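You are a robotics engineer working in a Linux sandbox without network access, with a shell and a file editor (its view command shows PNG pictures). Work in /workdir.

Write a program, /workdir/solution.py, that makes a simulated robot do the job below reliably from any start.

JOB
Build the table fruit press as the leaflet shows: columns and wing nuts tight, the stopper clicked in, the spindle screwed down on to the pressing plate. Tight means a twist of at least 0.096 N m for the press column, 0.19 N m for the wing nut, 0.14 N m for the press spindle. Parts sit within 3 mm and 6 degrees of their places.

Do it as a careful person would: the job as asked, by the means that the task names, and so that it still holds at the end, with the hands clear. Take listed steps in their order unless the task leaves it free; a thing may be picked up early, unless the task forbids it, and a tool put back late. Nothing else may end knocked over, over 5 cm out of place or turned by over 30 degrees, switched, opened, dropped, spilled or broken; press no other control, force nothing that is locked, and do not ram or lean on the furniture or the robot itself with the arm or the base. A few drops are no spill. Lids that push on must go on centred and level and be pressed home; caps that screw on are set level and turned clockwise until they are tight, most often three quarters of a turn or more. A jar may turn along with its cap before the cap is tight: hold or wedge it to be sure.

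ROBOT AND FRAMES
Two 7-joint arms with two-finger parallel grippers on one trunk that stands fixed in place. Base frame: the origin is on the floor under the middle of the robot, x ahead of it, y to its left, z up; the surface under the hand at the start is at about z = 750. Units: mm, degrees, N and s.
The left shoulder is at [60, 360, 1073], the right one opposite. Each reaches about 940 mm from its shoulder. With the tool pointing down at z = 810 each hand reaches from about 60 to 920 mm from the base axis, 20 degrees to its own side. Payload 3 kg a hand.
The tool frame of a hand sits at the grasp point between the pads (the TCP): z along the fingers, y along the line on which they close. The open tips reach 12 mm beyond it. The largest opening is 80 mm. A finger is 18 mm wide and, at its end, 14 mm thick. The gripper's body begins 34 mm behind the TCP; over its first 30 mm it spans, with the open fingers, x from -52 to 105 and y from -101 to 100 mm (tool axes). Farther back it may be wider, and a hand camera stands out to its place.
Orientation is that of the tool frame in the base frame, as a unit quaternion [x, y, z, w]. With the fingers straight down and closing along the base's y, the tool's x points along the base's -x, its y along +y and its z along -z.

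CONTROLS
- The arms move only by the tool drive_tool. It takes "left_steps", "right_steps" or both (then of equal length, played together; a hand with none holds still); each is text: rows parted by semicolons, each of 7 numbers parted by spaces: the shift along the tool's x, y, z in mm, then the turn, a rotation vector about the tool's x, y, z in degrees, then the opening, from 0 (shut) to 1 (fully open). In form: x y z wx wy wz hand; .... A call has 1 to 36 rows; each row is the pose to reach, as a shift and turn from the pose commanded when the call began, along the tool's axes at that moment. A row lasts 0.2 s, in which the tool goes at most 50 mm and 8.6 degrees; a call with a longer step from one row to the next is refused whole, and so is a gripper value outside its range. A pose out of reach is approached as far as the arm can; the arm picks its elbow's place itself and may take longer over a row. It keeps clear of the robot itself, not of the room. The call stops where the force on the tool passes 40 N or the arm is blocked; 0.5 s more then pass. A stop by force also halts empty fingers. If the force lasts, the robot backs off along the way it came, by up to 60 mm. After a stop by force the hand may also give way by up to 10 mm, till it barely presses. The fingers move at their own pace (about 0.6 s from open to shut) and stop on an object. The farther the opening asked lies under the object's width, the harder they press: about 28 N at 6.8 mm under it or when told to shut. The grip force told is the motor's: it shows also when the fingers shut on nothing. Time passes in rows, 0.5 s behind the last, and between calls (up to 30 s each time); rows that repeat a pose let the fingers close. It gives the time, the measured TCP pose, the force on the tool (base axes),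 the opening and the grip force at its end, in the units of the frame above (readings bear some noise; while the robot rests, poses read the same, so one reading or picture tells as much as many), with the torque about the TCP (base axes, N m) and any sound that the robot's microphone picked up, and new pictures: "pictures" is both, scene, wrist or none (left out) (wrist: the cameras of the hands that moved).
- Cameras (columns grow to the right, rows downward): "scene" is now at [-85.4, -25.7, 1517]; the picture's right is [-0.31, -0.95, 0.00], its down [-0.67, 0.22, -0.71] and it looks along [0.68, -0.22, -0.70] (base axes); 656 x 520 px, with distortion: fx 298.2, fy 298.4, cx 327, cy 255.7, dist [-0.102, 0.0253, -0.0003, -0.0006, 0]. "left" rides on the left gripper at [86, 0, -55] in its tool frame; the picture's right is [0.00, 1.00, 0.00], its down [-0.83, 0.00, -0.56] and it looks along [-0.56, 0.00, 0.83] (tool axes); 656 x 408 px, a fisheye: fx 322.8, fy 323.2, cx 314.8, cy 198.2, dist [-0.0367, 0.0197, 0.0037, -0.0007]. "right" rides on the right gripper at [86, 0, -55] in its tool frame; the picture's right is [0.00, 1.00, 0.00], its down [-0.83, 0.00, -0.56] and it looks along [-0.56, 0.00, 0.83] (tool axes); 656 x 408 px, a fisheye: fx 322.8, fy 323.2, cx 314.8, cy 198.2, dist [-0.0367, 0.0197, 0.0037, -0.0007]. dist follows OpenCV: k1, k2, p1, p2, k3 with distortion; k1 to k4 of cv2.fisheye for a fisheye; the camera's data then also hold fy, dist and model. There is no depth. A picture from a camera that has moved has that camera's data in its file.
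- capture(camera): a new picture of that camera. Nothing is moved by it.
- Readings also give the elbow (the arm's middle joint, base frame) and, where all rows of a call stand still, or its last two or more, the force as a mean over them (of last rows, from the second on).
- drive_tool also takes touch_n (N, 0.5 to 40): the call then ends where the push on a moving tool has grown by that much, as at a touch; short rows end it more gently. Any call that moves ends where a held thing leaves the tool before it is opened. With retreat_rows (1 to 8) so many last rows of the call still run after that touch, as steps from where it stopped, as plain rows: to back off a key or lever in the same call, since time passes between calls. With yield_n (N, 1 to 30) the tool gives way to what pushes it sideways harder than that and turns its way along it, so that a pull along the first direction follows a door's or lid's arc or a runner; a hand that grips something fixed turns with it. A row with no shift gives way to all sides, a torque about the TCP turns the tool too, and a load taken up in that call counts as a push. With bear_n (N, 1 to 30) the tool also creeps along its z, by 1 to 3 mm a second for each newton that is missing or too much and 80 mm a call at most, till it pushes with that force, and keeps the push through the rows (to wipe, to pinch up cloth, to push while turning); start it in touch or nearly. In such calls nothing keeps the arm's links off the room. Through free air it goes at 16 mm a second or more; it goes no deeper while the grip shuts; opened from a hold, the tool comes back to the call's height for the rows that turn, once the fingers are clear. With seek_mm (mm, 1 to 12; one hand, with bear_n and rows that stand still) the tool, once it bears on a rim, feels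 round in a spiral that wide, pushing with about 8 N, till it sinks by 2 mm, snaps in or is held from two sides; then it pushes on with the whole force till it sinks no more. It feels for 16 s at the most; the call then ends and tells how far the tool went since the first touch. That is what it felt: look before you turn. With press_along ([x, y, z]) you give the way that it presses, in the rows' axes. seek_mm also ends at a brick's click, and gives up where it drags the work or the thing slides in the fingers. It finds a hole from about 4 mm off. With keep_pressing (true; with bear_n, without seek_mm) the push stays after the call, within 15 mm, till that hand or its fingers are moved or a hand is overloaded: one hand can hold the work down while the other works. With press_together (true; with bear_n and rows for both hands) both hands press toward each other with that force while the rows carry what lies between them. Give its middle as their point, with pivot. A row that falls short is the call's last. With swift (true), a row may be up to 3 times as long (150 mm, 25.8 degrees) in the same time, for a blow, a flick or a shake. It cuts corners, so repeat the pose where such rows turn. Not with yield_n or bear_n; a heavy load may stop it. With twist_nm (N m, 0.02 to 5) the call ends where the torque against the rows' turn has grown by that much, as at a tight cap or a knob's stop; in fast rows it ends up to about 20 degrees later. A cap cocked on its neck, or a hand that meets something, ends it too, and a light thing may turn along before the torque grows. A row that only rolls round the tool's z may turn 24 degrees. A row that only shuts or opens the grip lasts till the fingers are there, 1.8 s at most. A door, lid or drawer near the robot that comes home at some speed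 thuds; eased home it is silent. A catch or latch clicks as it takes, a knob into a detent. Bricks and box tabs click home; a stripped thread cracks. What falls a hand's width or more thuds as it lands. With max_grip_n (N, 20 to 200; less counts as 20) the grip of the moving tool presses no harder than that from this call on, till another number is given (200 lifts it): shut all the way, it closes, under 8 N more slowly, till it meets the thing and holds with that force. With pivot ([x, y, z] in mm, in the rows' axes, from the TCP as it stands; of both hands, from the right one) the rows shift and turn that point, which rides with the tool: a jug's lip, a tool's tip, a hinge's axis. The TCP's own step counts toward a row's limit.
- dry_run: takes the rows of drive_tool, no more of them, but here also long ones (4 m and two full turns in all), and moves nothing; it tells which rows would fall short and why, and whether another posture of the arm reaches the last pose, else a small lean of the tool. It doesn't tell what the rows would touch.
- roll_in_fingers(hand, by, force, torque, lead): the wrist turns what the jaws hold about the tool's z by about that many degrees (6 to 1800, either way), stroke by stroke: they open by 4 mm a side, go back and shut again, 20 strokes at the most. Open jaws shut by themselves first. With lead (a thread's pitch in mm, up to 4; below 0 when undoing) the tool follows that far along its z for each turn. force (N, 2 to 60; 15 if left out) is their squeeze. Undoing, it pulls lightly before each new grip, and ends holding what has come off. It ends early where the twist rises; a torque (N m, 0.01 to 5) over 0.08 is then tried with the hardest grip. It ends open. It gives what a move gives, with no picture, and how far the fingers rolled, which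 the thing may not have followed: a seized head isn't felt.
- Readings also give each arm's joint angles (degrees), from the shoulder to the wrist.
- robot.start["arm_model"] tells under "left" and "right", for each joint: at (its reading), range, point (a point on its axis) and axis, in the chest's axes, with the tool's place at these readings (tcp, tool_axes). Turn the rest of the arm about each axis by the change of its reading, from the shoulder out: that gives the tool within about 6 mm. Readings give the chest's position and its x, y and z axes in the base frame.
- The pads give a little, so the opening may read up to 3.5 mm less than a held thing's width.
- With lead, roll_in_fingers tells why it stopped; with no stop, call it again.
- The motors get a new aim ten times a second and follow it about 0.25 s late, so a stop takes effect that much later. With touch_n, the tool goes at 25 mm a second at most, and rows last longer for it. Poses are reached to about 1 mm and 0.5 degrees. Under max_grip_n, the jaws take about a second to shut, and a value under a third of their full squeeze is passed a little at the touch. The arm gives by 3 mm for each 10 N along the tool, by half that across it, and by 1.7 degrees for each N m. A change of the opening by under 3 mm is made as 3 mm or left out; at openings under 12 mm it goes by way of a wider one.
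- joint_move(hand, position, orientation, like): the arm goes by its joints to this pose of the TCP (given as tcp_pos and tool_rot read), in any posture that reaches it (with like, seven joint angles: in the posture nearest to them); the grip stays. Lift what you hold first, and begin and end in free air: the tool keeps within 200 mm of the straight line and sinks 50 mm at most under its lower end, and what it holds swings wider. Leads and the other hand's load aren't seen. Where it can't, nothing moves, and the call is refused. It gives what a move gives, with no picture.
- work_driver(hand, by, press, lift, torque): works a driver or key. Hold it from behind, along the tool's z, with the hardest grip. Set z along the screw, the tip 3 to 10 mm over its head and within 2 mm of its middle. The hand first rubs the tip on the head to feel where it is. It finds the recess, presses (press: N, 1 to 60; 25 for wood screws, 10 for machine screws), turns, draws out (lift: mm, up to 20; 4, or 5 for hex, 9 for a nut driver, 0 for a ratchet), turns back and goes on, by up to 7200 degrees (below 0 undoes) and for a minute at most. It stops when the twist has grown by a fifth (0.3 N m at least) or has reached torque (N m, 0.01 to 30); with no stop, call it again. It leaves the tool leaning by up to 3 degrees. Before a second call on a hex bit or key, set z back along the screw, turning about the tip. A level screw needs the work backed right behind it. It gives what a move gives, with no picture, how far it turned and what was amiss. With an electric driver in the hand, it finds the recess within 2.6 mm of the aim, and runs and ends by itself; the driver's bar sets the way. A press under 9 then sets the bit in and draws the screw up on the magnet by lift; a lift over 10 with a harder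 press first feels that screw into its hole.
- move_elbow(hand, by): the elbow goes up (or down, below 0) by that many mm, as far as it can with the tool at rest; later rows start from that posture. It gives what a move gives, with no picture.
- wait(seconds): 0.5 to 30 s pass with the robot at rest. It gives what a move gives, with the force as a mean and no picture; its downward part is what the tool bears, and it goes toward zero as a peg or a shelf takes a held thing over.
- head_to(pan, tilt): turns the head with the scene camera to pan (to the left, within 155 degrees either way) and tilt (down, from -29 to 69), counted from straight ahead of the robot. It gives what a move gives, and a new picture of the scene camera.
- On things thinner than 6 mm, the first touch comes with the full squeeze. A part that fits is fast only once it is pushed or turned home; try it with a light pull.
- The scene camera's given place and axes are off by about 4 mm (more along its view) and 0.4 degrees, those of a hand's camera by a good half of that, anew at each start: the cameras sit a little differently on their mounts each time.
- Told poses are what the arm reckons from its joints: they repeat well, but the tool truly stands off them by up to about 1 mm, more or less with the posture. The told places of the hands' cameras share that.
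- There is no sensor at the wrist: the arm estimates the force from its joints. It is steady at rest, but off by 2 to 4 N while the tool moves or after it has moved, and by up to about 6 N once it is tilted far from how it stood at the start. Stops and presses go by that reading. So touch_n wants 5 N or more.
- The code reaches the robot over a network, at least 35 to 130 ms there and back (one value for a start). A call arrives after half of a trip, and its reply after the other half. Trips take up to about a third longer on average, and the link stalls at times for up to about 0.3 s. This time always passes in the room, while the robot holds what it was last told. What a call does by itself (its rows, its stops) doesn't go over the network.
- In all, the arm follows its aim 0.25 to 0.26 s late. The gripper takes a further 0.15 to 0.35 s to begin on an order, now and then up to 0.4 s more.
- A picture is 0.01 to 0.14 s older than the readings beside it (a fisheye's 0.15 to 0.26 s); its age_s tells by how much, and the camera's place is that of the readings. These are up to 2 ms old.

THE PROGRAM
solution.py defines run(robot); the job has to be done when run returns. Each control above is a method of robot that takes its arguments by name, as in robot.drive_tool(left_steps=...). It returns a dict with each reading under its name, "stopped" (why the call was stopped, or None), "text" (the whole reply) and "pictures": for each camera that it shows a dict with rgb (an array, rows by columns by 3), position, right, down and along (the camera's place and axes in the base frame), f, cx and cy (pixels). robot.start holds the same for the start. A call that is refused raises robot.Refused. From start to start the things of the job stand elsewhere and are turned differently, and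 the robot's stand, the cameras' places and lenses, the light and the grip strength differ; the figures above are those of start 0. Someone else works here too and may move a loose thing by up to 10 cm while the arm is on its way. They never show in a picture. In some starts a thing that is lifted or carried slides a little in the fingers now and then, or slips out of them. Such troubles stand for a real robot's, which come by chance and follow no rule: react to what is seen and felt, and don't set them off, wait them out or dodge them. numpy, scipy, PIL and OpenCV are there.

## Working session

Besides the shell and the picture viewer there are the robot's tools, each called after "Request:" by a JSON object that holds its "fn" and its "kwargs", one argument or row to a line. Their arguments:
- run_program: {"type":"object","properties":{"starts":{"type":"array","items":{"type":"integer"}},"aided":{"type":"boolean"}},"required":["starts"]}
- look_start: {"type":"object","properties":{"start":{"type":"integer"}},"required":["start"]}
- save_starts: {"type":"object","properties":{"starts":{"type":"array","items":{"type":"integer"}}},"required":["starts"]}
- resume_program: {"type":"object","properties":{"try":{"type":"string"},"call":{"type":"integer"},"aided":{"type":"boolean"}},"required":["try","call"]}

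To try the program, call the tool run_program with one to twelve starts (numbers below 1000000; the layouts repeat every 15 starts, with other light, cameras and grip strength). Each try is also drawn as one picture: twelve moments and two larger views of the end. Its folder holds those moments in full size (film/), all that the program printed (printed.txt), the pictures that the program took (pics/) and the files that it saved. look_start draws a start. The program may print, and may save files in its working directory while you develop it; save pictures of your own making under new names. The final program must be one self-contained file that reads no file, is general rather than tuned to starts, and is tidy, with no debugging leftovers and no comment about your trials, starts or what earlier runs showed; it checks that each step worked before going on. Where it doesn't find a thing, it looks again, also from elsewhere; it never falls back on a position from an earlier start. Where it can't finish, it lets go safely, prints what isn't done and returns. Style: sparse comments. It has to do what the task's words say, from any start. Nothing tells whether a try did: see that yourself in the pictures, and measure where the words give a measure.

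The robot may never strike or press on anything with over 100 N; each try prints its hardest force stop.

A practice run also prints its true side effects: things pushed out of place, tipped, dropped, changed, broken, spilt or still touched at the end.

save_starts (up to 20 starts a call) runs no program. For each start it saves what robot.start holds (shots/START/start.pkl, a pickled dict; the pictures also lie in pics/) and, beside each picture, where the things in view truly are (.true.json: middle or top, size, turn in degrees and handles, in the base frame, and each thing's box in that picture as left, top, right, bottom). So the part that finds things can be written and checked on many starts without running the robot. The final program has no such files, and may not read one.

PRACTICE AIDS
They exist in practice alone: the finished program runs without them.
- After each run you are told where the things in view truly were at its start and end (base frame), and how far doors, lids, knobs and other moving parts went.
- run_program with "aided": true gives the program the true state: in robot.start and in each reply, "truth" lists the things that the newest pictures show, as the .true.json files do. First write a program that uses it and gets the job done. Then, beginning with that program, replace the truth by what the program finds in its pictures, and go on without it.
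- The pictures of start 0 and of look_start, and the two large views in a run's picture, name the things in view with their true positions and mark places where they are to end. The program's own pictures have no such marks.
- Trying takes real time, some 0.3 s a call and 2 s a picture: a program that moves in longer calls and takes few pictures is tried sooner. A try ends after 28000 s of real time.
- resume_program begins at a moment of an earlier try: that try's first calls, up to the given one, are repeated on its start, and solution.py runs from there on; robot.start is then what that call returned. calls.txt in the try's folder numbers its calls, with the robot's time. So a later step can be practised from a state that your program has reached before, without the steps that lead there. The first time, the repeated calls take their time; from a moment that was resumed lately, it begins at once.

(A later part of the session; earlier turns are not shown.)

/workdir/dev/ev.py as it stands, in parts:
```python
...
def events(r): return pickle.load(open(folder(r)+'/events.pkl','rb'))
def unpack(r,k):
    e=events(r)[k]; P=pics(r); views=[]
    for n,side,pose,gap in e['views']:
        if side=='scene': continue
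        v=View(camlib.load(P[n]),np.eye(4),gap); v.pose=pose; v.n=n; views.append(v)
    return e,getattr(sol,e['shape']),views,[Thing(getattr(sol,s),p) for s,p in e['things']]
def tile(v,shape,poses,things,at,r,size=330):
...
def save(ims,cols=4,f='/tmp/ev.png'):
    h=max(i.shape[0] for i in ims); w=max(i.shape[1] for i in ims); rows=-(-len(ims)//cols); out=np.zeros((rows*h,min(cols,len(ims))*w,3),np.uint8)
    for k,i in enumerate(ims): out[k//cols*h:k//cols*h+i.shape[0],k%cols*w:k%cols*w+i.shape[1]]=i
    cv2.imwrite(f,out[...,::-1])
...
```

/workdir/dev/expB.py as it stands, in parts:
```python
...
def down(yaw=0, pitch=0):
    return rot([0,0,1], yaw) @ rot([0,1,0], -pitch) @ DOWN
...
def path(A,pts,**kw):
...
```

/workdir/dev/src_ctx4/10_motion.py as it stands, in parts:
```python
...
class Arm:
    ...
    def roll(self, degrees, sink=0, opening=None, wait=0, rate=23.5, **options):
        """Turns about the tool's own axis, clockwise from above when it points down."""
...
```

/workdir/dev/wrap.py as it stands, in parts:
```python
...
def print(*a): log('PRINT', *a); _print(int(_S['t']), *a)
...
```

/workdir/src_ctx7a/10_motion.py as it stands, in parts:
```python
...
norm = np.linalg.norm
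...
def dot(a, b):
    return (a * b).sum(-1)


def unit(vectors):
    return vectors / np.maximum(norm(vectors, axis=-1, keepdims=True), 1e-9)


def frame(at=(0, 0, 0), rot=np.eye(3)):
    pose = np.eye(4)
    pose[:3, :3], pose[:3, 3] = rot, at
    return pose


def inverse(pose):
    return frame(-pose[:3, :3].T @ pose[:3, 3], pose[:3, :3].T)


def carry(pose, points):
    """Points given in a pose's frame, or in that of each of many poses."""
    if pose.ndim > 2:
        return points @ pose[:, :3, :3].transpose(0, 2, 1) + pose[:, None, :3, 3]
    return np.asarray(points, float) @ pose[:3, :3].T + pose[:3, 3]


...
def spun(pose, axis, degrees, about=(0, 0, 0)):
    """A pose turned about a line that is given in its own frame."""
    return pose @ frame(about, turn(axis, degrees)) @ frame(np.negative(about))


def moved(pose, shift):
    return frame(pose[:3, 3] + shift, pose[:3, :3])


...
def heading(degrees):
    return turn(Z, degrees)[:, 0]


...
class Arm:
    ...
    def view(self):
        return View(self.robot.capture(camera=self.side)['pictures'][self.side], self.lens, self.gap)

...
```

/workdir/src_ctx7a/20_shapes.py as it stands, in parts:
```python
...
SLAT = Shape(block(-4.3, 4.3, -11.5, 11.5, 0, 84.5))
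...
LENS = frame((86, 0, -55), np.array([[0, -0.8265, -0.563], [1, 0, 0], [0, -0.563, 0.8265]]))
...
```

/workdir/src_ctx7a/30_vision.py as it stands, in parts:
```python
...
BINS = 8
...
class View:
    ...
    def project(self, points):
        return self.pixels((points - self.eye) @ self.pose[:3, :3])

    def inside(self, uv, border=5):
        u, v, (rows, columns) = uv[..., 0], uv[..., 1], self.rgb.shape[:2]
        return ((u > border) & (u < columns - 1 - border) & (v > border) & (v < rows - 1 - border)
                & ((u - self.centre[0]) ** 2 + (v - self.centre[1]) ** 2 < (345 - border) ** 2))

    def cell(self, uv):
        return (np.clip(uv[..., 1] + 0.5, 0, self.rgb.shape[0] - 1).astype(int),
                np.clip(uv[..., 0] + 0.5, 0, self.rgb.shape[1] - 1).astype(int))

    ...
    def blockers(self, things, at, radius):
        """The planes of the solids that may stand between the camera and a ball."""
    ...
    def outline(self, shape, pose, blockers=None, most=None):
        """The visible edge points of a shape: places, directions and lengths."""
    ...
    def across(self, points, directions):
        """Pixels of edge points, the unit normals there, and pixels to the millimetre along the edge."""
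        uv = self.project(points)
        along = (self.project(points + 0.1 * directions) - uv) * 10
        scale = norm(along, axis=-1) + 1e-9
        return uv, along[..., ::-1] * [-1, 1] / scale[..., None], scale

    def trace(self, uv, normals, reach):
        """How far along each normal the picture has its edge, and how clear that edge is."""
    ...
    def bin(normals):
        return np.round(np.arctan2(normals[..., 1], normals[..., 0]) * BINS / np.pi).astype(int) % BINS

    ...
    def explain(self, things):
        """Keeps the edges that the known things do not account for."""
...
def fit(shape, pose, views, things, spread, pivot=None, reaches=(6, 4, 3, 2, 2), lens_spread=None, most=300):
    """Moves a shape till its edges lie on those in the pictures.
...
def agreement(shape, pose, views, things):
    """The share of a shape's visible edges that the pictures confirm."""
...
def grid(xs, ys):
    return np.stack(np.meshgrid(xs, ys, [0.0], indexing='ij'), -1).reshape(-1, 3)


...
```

```bash
cd /workdir && for r in 27 29; do grep -E "EV[0-9]+ .*STOPPER|agreement|PRINT stopper" runs/014_start$r/log.txt | head -12 | sed 's/  */ /g' | cut -c1-170; echo; done; cat dev/dl.py; cat dev/t23.py
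```

```text
 14 15.1 agreement 0.59
 52 45.8 EV11 take_stock STOPPER 0.35 [808.7 -52.8 778.1] t125.1 y95 | est-true [-1. 0.6 0.1] tilt 125
 60 86.9 EV12 find STOPPER 0.45 [809.3 -53.4 777.7] t124.1 y96 | est-true [-0.2 -0.1 -0.1] tilt 125
 64 98.0 EV13 fit:pick STOPPER 0.00 [809.2 -53.4 777.7] t124.1 y95 d[-0. 0. 0.] r[ 0. -0. -0.2] | est-true [-0.2 -0.1 -0.1] tilt 125
 64 98.0 agreement 0.27
 70 104.5 EV14 imprint STOPPER 62.00 [809.2 -53.2 777.7] t124.1 y96 d[0. 0. 0.] r[0. 0. 0.] | est-true [-0.3 0.1 -0.1] tilt 125
 73 106.9 EV15 lifted STOPPER 0.00 [808.7 -53.4 801.8] t124.1 y96 d[0. 0. 0.] r[0. 0. 0.] | est-true [-0.8 -0.1 0. ] tilt 125
 76 112.6 EV16 see_load STOPPER 0.28 [ 522.5 -541. 770. ] t97.9 y-62 d[-1.5 -0.8 -3. ] r[-0. 0. -0.] | est-true [-0.9 -0.5 -3.7] tilt 99
 86 124.4 EV17 find STOPPER 0.34 [ 526.8 -540. 756.6] t86.0 y-57 | est-true [-1.4 -0.1 -1. ] tilt 85
 90 128.0 EV18 fit:pick STOPPER 0.00 [ 526.8 -540. 756.6] t86.0 y-58 d[ 0. -0. 0.] r[-0. 0. -0.3] | est-true [-1.5 -0.1 -1. ] tilt 85
 90 128.0 agreement 0.09
 90 128.0 PRINT stopper: it is no longer where it was

 14 13.9 agreement 0.60
 52 41.0 EV11 take_stock STOPPER 0.29 [ 737.9 -404.5 768.6] t86.0 y-166 | est-true [ 2.4 2.1 -0. ] tilt 85
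 60 81.2 EV12 find STOPPER 0.41 [ 737.2 -405.4 768.6] t86.0 y-165 | est-true [ 1.3 1.2 -0. ] tilt 85
 64 98.8 agreement 0.40
 84 118.9 EV18 find STOPPER 0.44 [ 737.2 -405.9 768.6] t86.0 y-166 | est-true [ 1.7 0.7 -0. ] tilt 85
 88 129.5 EV19 fit:pick STOPPER 0.00 [ 737. -405.9 768.6] t86.0 y-166 d[-0.3 0. 0. ] r[ 0. 0. -0.3] | est-true [ 1.5 0.7 -0. ] tilt 85
 88 129.5 agreement 0.35
 94 135.7 EV20 imprint STOPPER 46.00 [ 737. -405.9 768.6] t86.0 y-167 d[0. 0. 0.] r[0. 0. 0.] | est-true [-0.4 0.7 -0. ] tilt 85
 97 137.7 EV21 lifted STOPPER 0.00 [ 736.9 -406.1 793.5] t86.0 y-167 d[0. 0. 0.] r[0. 0. 0.] | est-true [-0.5 1.5 -0.1] tilt 85
 100 142.0 EV22 see_load STOPPER 0.05 [ 577.9 -604.7 766.3] t86.0 y-60 d[0.2 0.1 0.1] r[-0.1 0.2 -0. ] | est-true [ 0.4 -0.3 -0.4] tilt 85
 110 151.5 EV23 find STOPPER 0.42 [ 578.2 -604.9 756.6] t86.0 y-58 | est-true [ 0.9 0. -0. ] tilt 85
 114 154.9 EV24 fit:pick STOPPER 0.00 [ 578.3 -604.9 756.6] t86.0 y-58 d[0. 0. 0.] r[-0. 0. -0.1] | est-true [ 1. 0.1 -0. ] tilt 85

import sys; sys.path.insert(0,'/workdir/dev')
from sol import *
import sol
import camlib, glob, json, time
from camlib import sheet
np.set_printoptions(suppress=True,precision=2,linewidth=200)
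def V(f,corr=None,gap=79.9):
    if not f.startswith('/'): 
        r,n=f.split(':'); f=glob.glob('/workdir/runs/%s/pics/%s_*.png'%(r,n))[0]
    d=camlib.load(f)
    if corr is None: corr=nudge(np.array(camlib.CAL0['left' if 'left' in f else 'right']))
    v=View(d,corr,gap); v.f=f; return v
def draw(v,things,at=None,r=60,size=400,occl=True,gamma=.8,others=[]):
    if at is None: s=size/408; o=np.zeros(2); W,H=int(656*s),size
    else:
        rp=r*323/norm(at-v.eye); s=size/2/rp; o=v.project(np.array(at,float))-rp; W=H=size
    im=cv2.warpAffine(np.float32(v.rgb),np.float32([[s,0,-o[0]*s],[0,s,-o[1]*s]]),(W,H),flags=cv2.INTER_CUBIC)
    im=np.ascontiguousarray((255*np.clip(im/255,0,1)**gamma).astype(np.uint8))
    for t in things:
        b=v.blockers([x for x in things+others if x is not t],t.middle,t.shape.radius) if occl else None
        P,T,L=v.outline(t.shape,t.pose,b)
        for p,q in zip(v.project(P-T*.35),v.project(P+T*.35)):
            cv2.line(im,tuple(((p-o)*s*16).astype(int)),tuple(((q-o)*s*16).astype(int)),(0,255,255),1,cv2.LINE_AA,4)
    return im
C0=frame((630,-210,762))
"""re-runs a locate event verbosely: python3 t23.py RUN EV [kind]"""
from ev import *
run,k=sys.argv[1],int(sys.argv[2]); e,shape,views,things=unpack(run,k)
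kinds={v.shape:v for v in KINDS.values()}
def P(t):
    if t.shape not in kinds: return t
    p=Part(kinds[t.shape],t.pose); return p
things=[P(t) for t in things]; kind=KINDS[sys.argv[3]] if len(sys.argv)>3 else kinds[shape]
_g,_p=sol.guesses,sol.polish
def g(kind,at,*a):
    r=_g(kind,at,*a); print('at',at,['%.2f'%x[0] for x in r[:4]]); return r
def p(kind,pose,*a):
    r=_p(kind,pose,*a); print('    ',pose[:3,3],round(tilt(pose)),'->','%.2f'%r[0],r[1][:3,3],round(tilt(r[1])),round(bearing(r[1][:3,0]))); return r
sol.guesses,sol.polish=g,p
t=time.time(); r=locate(kind,views,things); print(r[0],time.time()-t)
```

```bash
cd /workdir && cat > dev/t24.py <<'E'
"""pick-check scores: true pose against displaced ones"""
from ev import *
import collections
def shown(shape,pose,view,things):
    P,T,L=view.outline(shape,pose,view.blockers(things,carry(pose,shape.middle),shape.radius),300)
    if not len(P): return 0,0
    uv,n,s=view.across(P,T); off,clear=view.trace(uv,n,3)
    w=L*s
    return (w*(clear>0.3)*(abs(off)<1.3)).sum()/(w.sum()+20), w.sum()
res=collections.defaultdict(list); rng=np.random.default_rng(0)
for d in sorted(glob.glob('/workdir/runs/014_*')):
    run=os.path.basename(d); E=events(run)
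    for k,e in enumerate(E):
        if e['tag']!='fit:pick': continue
        e,shape,views,things=unpack(run,k); v=views[0]; v.explain(things)
        a=agreement(shape,e['p1'],[v],things); b,n=shown(shape,e['p1'],v,things)
        fa,fb=[],[]
        if shape is not SLAT:
          for ang in range(0,360,90):
            p=moved(e['p1'],30*heading(ang+20)); p=fit(shape,p,[v],things,(2,2,.01,.01,.01,4),frame(p[:3,3]),(6,4,3,2))
            fa.append(agreement(shape,p,[v],things)); fb.append(shown(shape,p,v,things)[0])
        res[e['shape']].append((run[-2:],k,a,b,n,max(fa or [0]),max(fb or [0])))
for s,r in res.items():
    print(s)
    for x in sorted(r,key=lambda x:x[2])[:9]: print('   %s EV%d agree %.2f trace %.2f px %d | false %.2f %.2f'%x)
E
python3 dev/t24.py
```

```text
COLUMN
   23 EV20 agree 0.34 trace 0.79 px 539 | false 0.00 0.21
   15 EV12 agree 0.35 trace 0.73 px 559 | false 0.02 0.24
   23 EV12 agree 0.39 trace 0.74 px 550 | false 0.05 0.31
   29 EV13 agree 0.40 trace 0.73 px 584 | false 0.05 0.30
   15 EV18 agree 0.41 trace 0.68 px 547 | false 0.03 0.18
   25 EV13 agree 0.45 trace 0.71 px 561 | false 0.08 0.26
   25 EV19 agree 0.49 trace 0.78 px 549 | false 0.14 0.33
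PLATE
   17 EV109 agree 0.50 trace 0.72 px 1047 | false 0.09 0.18
   25 EV26 agree 0.51 trace 0.81 px 1013 | false 0.07 0.24
   15 EV26 agree 0.53 trace 0.79 px 1002 | false 0.09 0.22
   23 EV27 agree 0.57 trace 0.78 px 1000 | false 0.13 0.26
   19 EV114 agree 0.60 trace 0.85 px 994 | false 0.08 0.19
BAR
   25 EV36 agree 0.31 trace 0.50 px 1182 | false 0.18 0.37
   25 EV32 agree 0.38 trace 0.71 px 1146 | false 0.17 0.31
   15 EV32 agree 0.41 trace 0.67 px 1186 | false 0.19 0.34
   23 EV33 agree 0.46 trace 0.73 px 1166 | false 0.18 0.37
NUT
   28 EV23 agree 0.18 trace 0.35 px 517 | false 0.02 0.26
   20 EV21 agree 0.23 trace 0.67 px 512 | false 0.04 0.44
   22 EV28 agree 0.26 trace 0.39 px 487 | false 0.07 0.40
   26 EV34 agree 0.27 trace 0.60 px 491 | false 0.04 0.25
   22 EV33 agree 0.28 trace 0.54 px 476 | false 0.01 0.13
   26 EV29 agree 0.32 trace 0.48 px 497 | false 0.02 0.38
   25 EV43 agree 0.37 trace 0.76 px 493 | false 0.04 0.28
   15 EV39 agree 0.39 trace 0.68 px 440 | false 0.05 0.11
   23 EV40 agree 0.43 trace 0.82 px 426 | false 0.00 0.10
SPINDLE
   22 EV41 agree 0.04 trace 0.34 px 744 | false 0.04 0.29
   28 EV34 agree 0.08 trace 0.50 px 746 | false 0.03 0.20
   26 EV40 agree 0.08 trace 0.36 px 814 | false 0.03 0.39
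   15 EV52 agree 0.09 trace 0.32 px 776 | false 0.03 0.15
   22 EV39 agree 0.09 trace 0.53 px 751 | false 0.03 0.29
   27 EV30 agree 0.13 trace 0.52 px 713 | false 0.12 0.37
   26 EV47 agree 0.13 trace 0.39 px 798 | false 0.07 0.51
   20 EV27 agree 0.13 trace 0.45 px 809 | false 0.05 0.38
   28 EV36 agree 0.14 trace 0.44 px 756 | false 0.03 0.25
STOPPER
   27 EV18 agree 0.09 trace 0.42 px 366 | false 0.00 0.24
   29 EV24 agree 0.11 trace 0.29 px 305 | false 0.01 0.31
   26 EV19 agree 0.14 trace 0.46 px 334 | false 0.02 0.25
   22 EV18 agree 0.14 trace 0.21 px 296 | false 0.12 0.29
   16 EV25 agree 0.15 trace 0.41 px 456 | false 0.02 0.12
   27 EV20 agree 0.17 trace 0.42 px 373 | false -0.00 0.26
   28 EV13 agree 0.19 trace 0.26 px 544 | false 0.01 0.45
   29 EV26 agree 0.22 trace 0.34 px 297 | false 0.01 0.26
   27 EV13 agree 0.27 trace 0.46 px 520 | false 0.15 0.37
SLAT
   27 EV81 agree 0.11 trace 0.37 px 325 | false 0.00 0.00
   27 EV59 agree 0.12 trace 0.33 px 324 | false 0.00 0.00
   27 EV61 agree 0.16 trace 0.57 px 357 | false 0.00 0.00
   27 EV86 agree 0.17 trace 0.69 px 356 | false 0.00 0.00
   27 EV45 agree 0.18 trace 0.36 px 323 | false 0.00 0.00
   19 EV52 agree 0.19 trace 0.85 px 359 | false 0.00 0.00
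   20 EV67 agree 0.19 trace 0.67 px 215 | false 0.00 0.00
   16 EV33 agree 0.21 trace 0.93 px 396 | false 0.00 0.00
   20 EV98 agree 0.21 trace 0.90 px 304 | false 0.00 0.00
HOOP
   17 EV101 agree 0.22 trace 0.55 px 915 | false 0.06 0.21
   28 EV120 agree 0.23 trace 0.70 px 1091 | false 0.02 0.32
   19 EV107 agree 0.32 trace 0.48 px 1888 | false 0.02 0.14
   22 EV123 agree 0.46 trace 0.64 px 1963 | false 0.01 0.21
```

```bash
cd /workdir && python3 dev/ev.py 014_start22 41:60:1 18:35:1 014_start28 34:60:1 014_start26 40:60:1 014_start15 52:60:1 014_start27 18:35:1 81:60:1 014_start29 24:35:1 && python3 - <<'E'
import sys; sys.path.insert(0,'dev')
from ev import *
top=cv2.imread('/tmp/ev.png')
ims=[]
for run,k,r in [('22',41,60),('22',18,35),('28',34,60),('26',40,60),('15',52,60),('27',18,35),('27',81,60),('29',24,35)]:
    e,shape,views,things=unpack('014_start'+run,k); at=carry(e['p1'],shape.middle)
    v=sorted([v for v in views if v.inside(v.project(at))],key=lambda v:norm(v.eye-at))[0]; v.explain(things)
    g=(v.rgb*0.5).astype(np.uint8); g[v.edges>0]=(90,90,255); g[v.strange]=(255,255,0); g[v.hidden]//=3; v.rgb=g
    ims.append(tile(v,shape,[],things,at,r))
save(ims,4,'/tmp/b.png'); cv2.imwrite('/tmp/ev.png',np.vstack([top,cv2.imread('/tmp/b.png')]))
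E
```

```text
(no output)
```

View /tmp/ev.png

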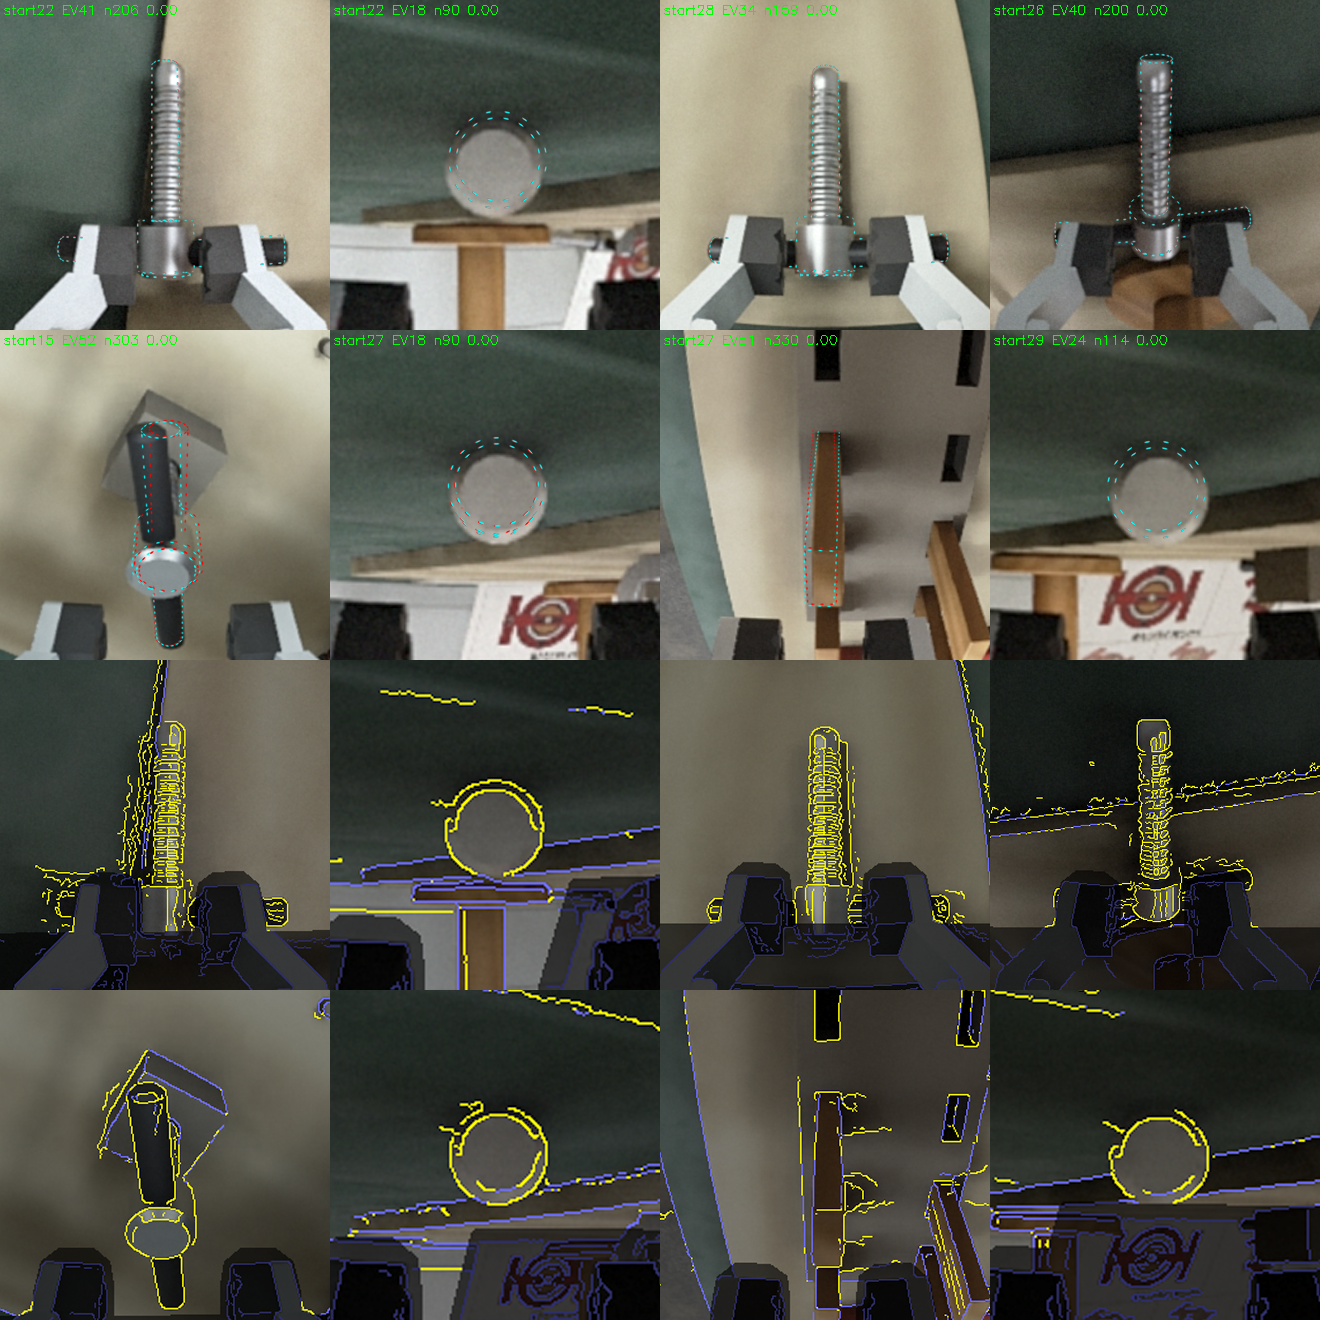

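```bash
cd /workdir && cat > dev/t24.py <<'E'
"""pick-check scores: true pose against displaced ones"""
from ev import *
import collections
def near(shape,pose,view,things,mm):
    P,T,L=view.outline(shape,pose,view.blockers(things,carry(pose,shape.middle),shape.radius),300)
    if not len(P): return 0
    uv,n,s=view.across(P,T); w=L*s*~view.hidden[view.cell(uv)]
    gaps=view.gaps[(view.bin(n),*view.cell(uv))]/8
    return (w*(gaps<mm*view.focal[0]/norm(P-view.eye,axis=1))).sum()/(w.sum()+20)
res=collections.defaultdict(list); rng=np.random.default_rng(0)
for d in sorted(glob.glob('/workdir/runs/014_*')):
    run=os.path.basename(d); E=events(run)
    for k,e in enumerate(E):
        if e['tag']!='fit:pick' or e['shape'] in ('SLAT','COLUMN'): continue
        e,shape,views,things=unpack(run,k); v=views[0]; v.explain(things)
        a=[near(shape,e['p1'],v,things,mm) for mm in (1,1.5,2)]; f=[]
        for ang in range(0,360,60):
            p=moved(e['p1'],35*heading(ang+20)); p=fit(shape,p,[v],things,(2,2,.01,.01,.01,4),frame(p[:3,3]),(6,4,3,2))
            f.append([near(shape,p,v,things,mm) for mm in (1,1.5,2)])
        res[e['shape']].append((run[-2:],k,np.array(a),np.median(f,0),np.max(f,0)))
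for s,r in res.items():
    print(s)
    for x in sorted(r,key=lambda x:x[2][1])[:7]: print('   %s EV%d %s | false med %s max %s'%x)
E
python3 dev/t24.py
```

```text
PLATE
   23 EV27 [0.82 0.9  0.94] | false med [0.03 0.06 0.08] max [0.09 0.15 0.21]
   25 EV26 [0.81 0.92 0.95] | false med [0.01 0.02 0.04] max [0.03 0.05 0.08]
   17 EV109 [0.81 0.93 0.93] | false med [0.01 0.03 0.08] max [0.1  0.12 0.13]
   19 EV114 [0.92 0.95 0.97] | false med [0.05 0.08 0.11] max [0.11 0.12 0.14]
   15 EV26 [0.91 0.97 0.97] | false med [0.01 0.02 0.05] max [0.13 0.13 0.14]
BAR
   15 EV32 [0.88 0.89 0.94] | false med [0.04 0.06 0.07] max [0.46 0.49 0.49]
   25 EV32 [0.87 0.91 0.92] | false med [0.05 0.08 0.08] max [0.33 0.33 0.35]
   23 EV33 [0.91 0.92 0.95] | false med [0.05 0.06 0.1 ] max [0.4  0.44 0.46]
   25 EV36 [0.87 0.93 0.94] | false med [0.03 0.04 0.08] max [0.42 0.45 0.45]
NUT
   28 EV23 [0.41 0.58 0.79] | false med [0.06 0.09 0.11] max [0.19 0.32 0.4 ]
   22 EV28 [0.6 0.7 0.8] | false med [0.02 0.07 0.1 ] max [0.12 0.19 0.23]
   20 EV21 [0.61 0.75 0.78] | false med [0.03 0.03 0.05] max [0.05 0.08 0.12]
   26 EV34 [0.63 0.77 0.83] | false med [0. 0. 0.] max [0.04 0.05 0.08]
   26 EV29 [0.72 0.8  0.87] | false med [0.   0.   0.02] max [0.02 0.05 0.07]
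   25 EV43 [0.78 0.84 0.92] | false med [0.01 0.02 0.03] max [0.07 0.13 0.2 ]
   22 EV33 [0.75 0.85 0.9 ] | false med [0.02 0.07 0.09] max [0.1  0.1  0.17]
SPINDLE
   15 EV52 [0.3  0.46 0.59] | false med [0.02 0.04 0.04] max [0.11 0.17 0.23]
   26 EV40 [0.44 0.57 0.74] | false med [0.11 0.15 0.2 ] max [0.24 0.32 0.37]
   20 EV27 [0.45 0.64 0.74] | false med [0.13 0.18 0.22] max [0.26 0.33 0.44]
   22 EV39 [0.48 0.66 0.79] | false med [0.08 0.1  0.14] max [0.43 0.64 0.64]
   26 EV47 [0.46 0.67 0.75] | false med [0.06 0.1  0.13] max [0.37 0.39 0.48]
   15 EV54 [0.51 0.69 0.81] | false med [0.   0.   0.01] max [0.06 0.09 0.1 ]
   26 EV57 [0.6  0.71 0.81] | false med [0.08 0.13 0.17] max [0.14 0.21 0.28]
STOPPER
   29 EV24 [0.44 0.52 0.66] | false med [0.01 0.02 0.04] max [0.09 0.09 0.12]
   22 EV18 [0.43 0.54 0.73] | false med [0.02 0.03 0.05] max [0.08 0.19 0.31]
   28 EV13 [0.56 0.67 0.69] | false med [0.   0.01 0.01] max [0.06 0.1  0.12]
   29 EV26 [0.46 0.72 0.82] | false med [0.   0.   0.03] max [0.02 0.02 0.06]
   29 EV19 [0.69 0.72 0.78] | false med [0.04 0.04 0.05] max [0.07 0.1  0.15]
   27 EV18 [0.5  0.74 0.86] | false med [0.   0.   0.05] max [0.04 0.06 0.11]
   16 EV25 [0.5  0.75 0.88] | false med [0.01 0.01 0.01] max [0.09 0.12 0.23]
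HOOP
   28 EV120 [0.55 0.69 0.84] | false med [0.06 0.11 0.15] max [0.1  0.21 0.26]
   17 EV101 [0.53 0.76 0.92] | false med [0.07 0.13 0.18] max [0.23 0.23 0.23]
   19 EV107 [0.62 0.88 0.98] | false med [0.03 0.05 0.07] max [0.06 0.11 0.14]
   22 EV123 [0.87 0.95 0.97] | false med [0.04 0.07 0.09] max [0.09 0.14 0.16]
```

```bash
cd /workdir && cat > dev/t25.py <<'E'
"""in-hand slide detection, absolute model"""
from ev import *
import collections
def response(view):
    soft=cv2.GaussianBlur(view.rgb.astype(np.float32),(0,0),0.9)
    gx,gy=(cv2.Sobel(soft,cv2.CV_32F,*o,scale=0.125) for o in ((1,0),(0,1)))
    level=cv2.blur(soft.mean(2),(5,5))+40
    r=np.array([norm(gx*np.cos(a)+gy*np.sin(a),axis=2)/level for a in np.arange(BINS)*np.pi/BINS])
    r=np.clip((r-0.6*np.roll(r,BINS//2,0))/SAT-0.2,0,1)
    return np.array([cv2.GaussianBlur(cv2.dilate(x,np.ones((2,2),np.uint8)),(0,0),0.6) for x in r])
SAT=0.03
def table(shape,pose,pads,view,R,angles,dxs,dzs):
    side=unit(np.cross(pads[:3,1],Z)); down=np.cross(pads[:3,1],side); down*=-np.sign(down[2])
    shifts=grid(dxs,dzs)@np.array([side,down,Z]); out=[]
    block=view.blockers([],carry(pose,shape.middle),shape.radius+15)
    for a in angles:
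        p=spun(pads,Y,a)@inverse(pads)@pose
        P,T,L=view.outline(shape,p,block,400)
        if not len(P): out.append(np.zeros(len(shifts))); continue
        uv,n,s=view.across(P,T)
        sens=np.hypot(*[dot(view.project(P+d)-uv,n) for d in (side,down)])
        w=L*s*np.clip(sens/1.2,0,1)**2
        uv=view.project(P+shifts[:,None])
        out.append(((R[(view.bin(n),*view.cell(uv))]-0.3)*view.inside(uv))@w/(w.sum()+30))
    return np.array(out).reshape(len(angles),len(dxs),len(dzs)),shifts.reshape(len(dxs),len(dzs),3)
if __name__=='__main__':
  res=collections.defaultdict(list)
  angles=np.arange(-24,25,1.5); dxs=np.arange(-2.5,2.6,.5); dzs=np.arange(-13,13.1,.5)
  A,DX,DZ=np.meshgrid(angles,dxs,dzs,indexing='ij')
  for d in sorted(glob.glob('/workdir/runs/014_*')):
    run=os.path.basename(d); E=events(run); first=True
    for k,e in enumerate(E):
        if e['tag']=='imprint': first=True
        if e['tag']!='see_load' or not first: continue
        first=False
        e,shape,views,things=unpack(run,k); v=views[0]; pads=v.told@inverse(LENS)@frame(3*Z); R=response(v)
        T,_=table(shape,e['p0'],pads,v,R,angles,dxs,dzs)
        def best(m):
            i=np.where(m,T,-9).argmax(); return T.flat[i],A.flat[i],DX.flat[i],DZ.flat[i]
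        near=best((abs(A)<=1.5)&(abs(DZ)<=1.5)&(abs(DX)<=1.5))
        sl=best((abs(A)<=1.5)&(abs(DZ)>=3.5)&(abs(DX)<=1.5)); ro=best((abs(A)>=4.5)&(abs(DZ)<=1.5)&(abs(DX)<=1.5)); bo=best((abs(A)>=4.5)&(abs(DZ)>=3.5)&(abs(DX)<=1.5))
        res[e['shape']].append((run[-2:],k,*near,sl[0]-near[0],sl[3],ro[0]-near[0],ro[1],bo[0]-near[0],bo[1],bo[3]))
  for s,r in res.items():
    print(s,len(r),'median near %.2f slide %.2f rot %.2f both %.2f'%tuple(np.median([x[i] for x in r]) for i in (2,6,8,10)))
    for x in sorted(r,key=lambda x:-max(x[6],x[8],x[10]))[:8]: print('   %s EV%d near %.2f (a%.1f x%.1f z%.1f) | slide %+.2f z%.1f | rot %+.2f a%.0f | both %+.2f a%.0f z%.1f'%x)
E
time python3 dev/t25.py
```

```text
COLUMN 7 median near 0.53 slide -0.09 rot -0.01 both -0.09
   23 EV16 near 0.51 (a0.0 x0.5 z-1.5) | slide -0.04 z-3.5 | rot +0.01 a4 | both -0.02 a4 z-3.5
   15 EV22 near 0.53 (a1.5 x1.5 z-1.0) | slide -0.09 z-3.5 | rot +0.01 a6 | both -0.06 a4 z-3.5
   15 EV16 near 0.52 (a1.5 x1.0 z-1.0) | slide -0.10 z-3.5 | rot +0.00 a6 | both -0.12 a-21 z-4.0
   23 EV24 near 0.53 (a0.0 x0.5 z-1.0) | slide -0.03 z-9.5 | rot -0.01 a-4 | both -0.04 a18 z-3.5
   25 EV23 near 0.52 (a0.0 x0.0 z-1.5) | slide -0.13 z-3.5 | rot -0.01 a-4 | both -0.10 a-6 z-3.5
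   29 EV17 near 0.54 (a0.0 x0.5 z-1.5) | slide -0.08 z-3.5 | rot -0.02 a4 | both -0.09 a-6 z-4.5
   25 EV17 near 0.55 (a0.0 x0.5 z-0.5) | slide -0.16 z-3.5 | rot -0.02 a-4 | both -0.09 a-6 z-3.5
PLATE 5 median near 0.62 slide -0.06 rot -0.11 both -0.11
   23 EV31 near 0.61 (a0.0 x0.5 z-1.0) | slide -0.04 z-3.5 | rot -0.06 a4 | both -0.11 a6 z-11.5
   15 EV30 near 0.62 (a1.5 x1.5 z-1.0) | slide -0.06 z-3.5 | rot -0.09 a4 | both -0.10 a4 z-11.0
   17 EV113 near 0.63 (a0.0 x-1.0 z-1.0) | slide -0.06 z-3.5 | rot -0.18 a4 | both -0.18 a4 z-8.0
   25 EV30 near 0.63 (a0.0 x0.5 z-0.5) | slide -0.07 z-3.5 | rot -0.11 a4 | both -0.08 a4 z-10.5
   19 EV118 near 0.60 (a0.0 x1.0 z0.0) | slide -0.08 z-4.0 | rot -0.18 a4 | both -0.19 a-4 z9.0
BAR 3 median near 0.49 slide -0.08 rot -0.05 both -0.09
   15 EV36 near 0.65 (a-1.5 x1.0 z0.0) | slide -0.11 z4.0 | rot -0.05 a-4 | both -0.16 a4 z6.5
   23 EV37 near 0.46 (a0.0 x-1.0 z-0.5) | slide -0.06 z-3.5 | rot -0.05 a8 | both -0.07 a10 z3.5
   25 EV40 near 0.49 (a1.5 x-1.5 z-1.0) | slide -0.08 z-3.5 | rot -0.05 a4 | both -0.09 a6 z5.0
NUT 9 median near 0.52 slide -0.06 rot -0.00 both -0.02
   20 EV24 near 0.48 (a1.5 x0.5 z1.5) | slide +0.02 z5.0 | rot +0.07 a8 | both +0.07 a8 z5.5
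   22 EV31 near 0.52 (a0.0 x1.0 z-1.5) | slide -0.04 z-3.5 | rot +0.05 a-18 | both -0.02 a-9 z-3.5
   26 EV37 near 0.15 (a1.5 x-1.0 z-1.5) | slide -0.02 z-7.0 | rot -0.03 a4 | both +0.05 a14 z-4.5
   26 EV32 near 0.55 (a-1.5 x1.5 z-1.5) | slide +0.02 z-3.5 | rot +0.04 a-18 | both +0.03 a-18 z-3.5
   28 EV26 near 0.52 (a1.5 x0.5 z-1.0) | slide -0.23 z7.5 | rot +0.03 a-9 | both -0.03 a-24 z3.5
   22 EV36 near 0.55 (a1.5 x-1.5 z-0.5) | slide -0.32 z3.5 | rot -0.00 a4 | both -0.01 a-24 z4.5
   15 EV43 near 0.51 (a1.5 x0.5 z-1.0) | slide -0.13 z-3.5 | rot -0.02 a9 | both -0.10 a14 z-3.5
   23 EV44 near 0.51 (a1.5 x0.0 z-1.5) | slide -0.06 z-3.5 | rot -0.03 a4 | both -0.05 a16 z-4.5
SPINDLE 11 median near 0.43 slide -0.03 rot 0.03 both 0.04
   22 EV45 near 0.40 (a1.5 x0.0 z-0.5) | slide +0.08 z3.5 | rot +0.11 a-12 | both +0.13 a-14 z3.5
   27 EV34 near 0.46 (a1.5 x-1.5 z1.5) | slide +0.06 z7.0 | rot +0.12 a-9 | both +0.10 a-10 z-3.5
   17 EV121 near 0.33 (a1.5 x-1.5 z0.5) | slide +0.03 z8.5 | rot +0.08 a-16 | both +0.07 a-10 z4.0
   26 EV50 near 0.42 (a-1.5 x0.0 z-1.5) | slide +0.01 z4.0 | rot +0.03 a-4 | both +0.06 a14 z3.5
   20 EV30 near 0.36 (a1.5 x0.5 z-0.5) | slide -0.07 z12.0 | rot -0.03 a21 | both +0.05 a10 z6.5
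   28 EV40 near 0.53 (a-1.5 x1.5 z-1.0) | slide +0.00 z6.5 | rot +0.05 a-4 | both -0.00 a-6 z6.5
   28 EV32 near 0.43 (a0.0 x1.5 z0.5) | slide -0.09 z-3.5 | rot +0.04 a8 | both +0.04 a10 z3.5
   19 EV126 near 0.41 (a-1.5 x0.0 z-1.5) | slide -0.03 z-3.5 | rot -0.00 a4 | both +0.01 a-4 z-3.5
STOPPER 15 median near 0.57 slide 0.00 rot 0.00 both 0.01
   27 EV16 near 0.44 (a0.0 x-0.5 z-1.5) | slide +0.09 z-4.0 | rot +0.07 a4 | both +0.11 a4 z-3.5
   29 EV30 near 0.57 (a-1.5 x1.0 z-1.0) | slide +0.02 z-9.0 | rot +0.01 a-4 | both +0.07 a-18 z-9.5
   20 EV18 near 0.57 (a-1.5 x0.5 z-1.0) | slide +0.01 z-4.5 | rot +0.04 a-6 | both +0.05 a-4 z-4.0
   26 EV23 near 0.62 (a-1.5 x0.5 z-1.5) | slide +0.00 z-5.0 | rot -0.00 a-9 | both +0.02 a-18 z-5.5
   16 EV29 near 0.64 (a-1.5 x1.5 z-1.0) | slide +0.00 z4.5 | rot +0.02 a-4 | both +0.01 a-6 z3.5
   29 EV22 near 0.56 (a0.0 x1.5 z-1.5) | slide +0.02 z-3.5 | rot -0.04 a22 | both -0.01 a6 z-4.5
   22 EV22 near 0.63 (a-1.5 x0.0 z0.5) | slide -0.01 z-4.0 | rot +0.00 a-20 | both +0.02 a-20 z-4.5
   17 EV17 near 0.61 (a-1.5 x1.5 z0.0) | slide -0.26 z13.0 | rot +0.01 a-4 | both -0.23 a16 z3.5
SLAT 78 median near 0.51 slide -0.16 rot -0.06 both -0.08
   27 EV65 near 0.28 (a-1.5 x1.0 z1.5) | slide +0.18 z13.0 | rot +0.10 a9 | both +0.23 a6 z12.5
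   27 EV90 near 0.37 (a1.5 x-1.5 z1.0) | slide +0.13 z12.5 | rot +0.02 a4 | both +0.13 a4 z12.5
   20 EV49 near 0.48 (a1.5 x1.5 z0.0) | slide -0.11 z-4.0 | rot +0.03 a4 | both -0.05 a24 z4.5
   19 EV102 near 0.39 (a1.5 x1.5 z-0.5) | slide -0.14 z-4.0 | rot +0.02 a8 | both -0.02 a6 z-3.5
   26 EV96 near 0.52 (a0.0 x1.0 z0.5) | slide -0.18 z-10.5 | rot -0.04 a8 | both +0.00 a24 z7.5
   17 EV56 near 0.51 (a0.0 x1.5 z0.0) | slide -0.19 z-4.5 | rot -0.01 a10 | both +0.00 a24 z6.5
   16 EV73 near 0.50 (a0.0 x1.0 z-1.0) | slide -0.13 z-3.5 | rot +0.00 a4 | both -0.11 a4 z-13.0
   17 EV34 near 0.51 (a0.0 x1.5 z0.0) | slide -0.18 z-6.0 | rot +0.00 a4 | both -0.04 a9 z-8.5
HOOP 4 median near 0.57 slide -0.12 rot -0.12 both -0.11
   19 EV111 near 0.65 (a-1.5 x-1.0 z0.5) | slide +0.01 z4.0 | rot -0.21 a-4 | both -0.12 a4 z7.0
   28 EV124 near 0.50 (a1.5 x-1.5 z-0.5) | slide -0.05 z-5.5 | rot -0.04 a4 | both -0.03 a-14 z-3.5
   17 EV105 near 0.49 (a1.5 x-1.5 z-1.0) | slide -0.18 z3.5 | rot -0.04 a4 | both -0.10 a12 z-9.0
   22 EV127 near 0.64 (a0.0 x0.0 z-1.0) | slide -0.21 z-3.5 | rot -0.41 a-24 | both -0.24 a-4 z10.5
real	0m30.154s
user	0m29.589s
sys	0m0.591s
```

```bash
cd /workdir && cat > /tmp/a.py <<'E'
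import sys; sys.path.insert(0,'/workdir/dev')
from ev import *
ims=[]
for run,k,a in [('22',45,-12),('27',34,-9),('17',121,-16),('26',61,0)]:
    E=events('014_start'+run); j=max(i for i in range(k) if E[i]['tag']=='imprint')
    for kk in (j,j+1,k):
        e,shape,views,things=unpack('014_start'+run,kk); v=views[0]; p=e['p0']; pads=v.told@inverse(LENS)@frame(3*Z)
        ims.append(tile(v,shape,[(p,(0,255,255))],[],carry(p,shape.middle),55,400)); cv2.putText(ims[-1],'%s %d %s'%(run,kk,e['tag']),(3,14),0,.5,(0,255,0),1)
save(ims,3)
E
python3 /tmp/a.py
```

```text
(no output)
```

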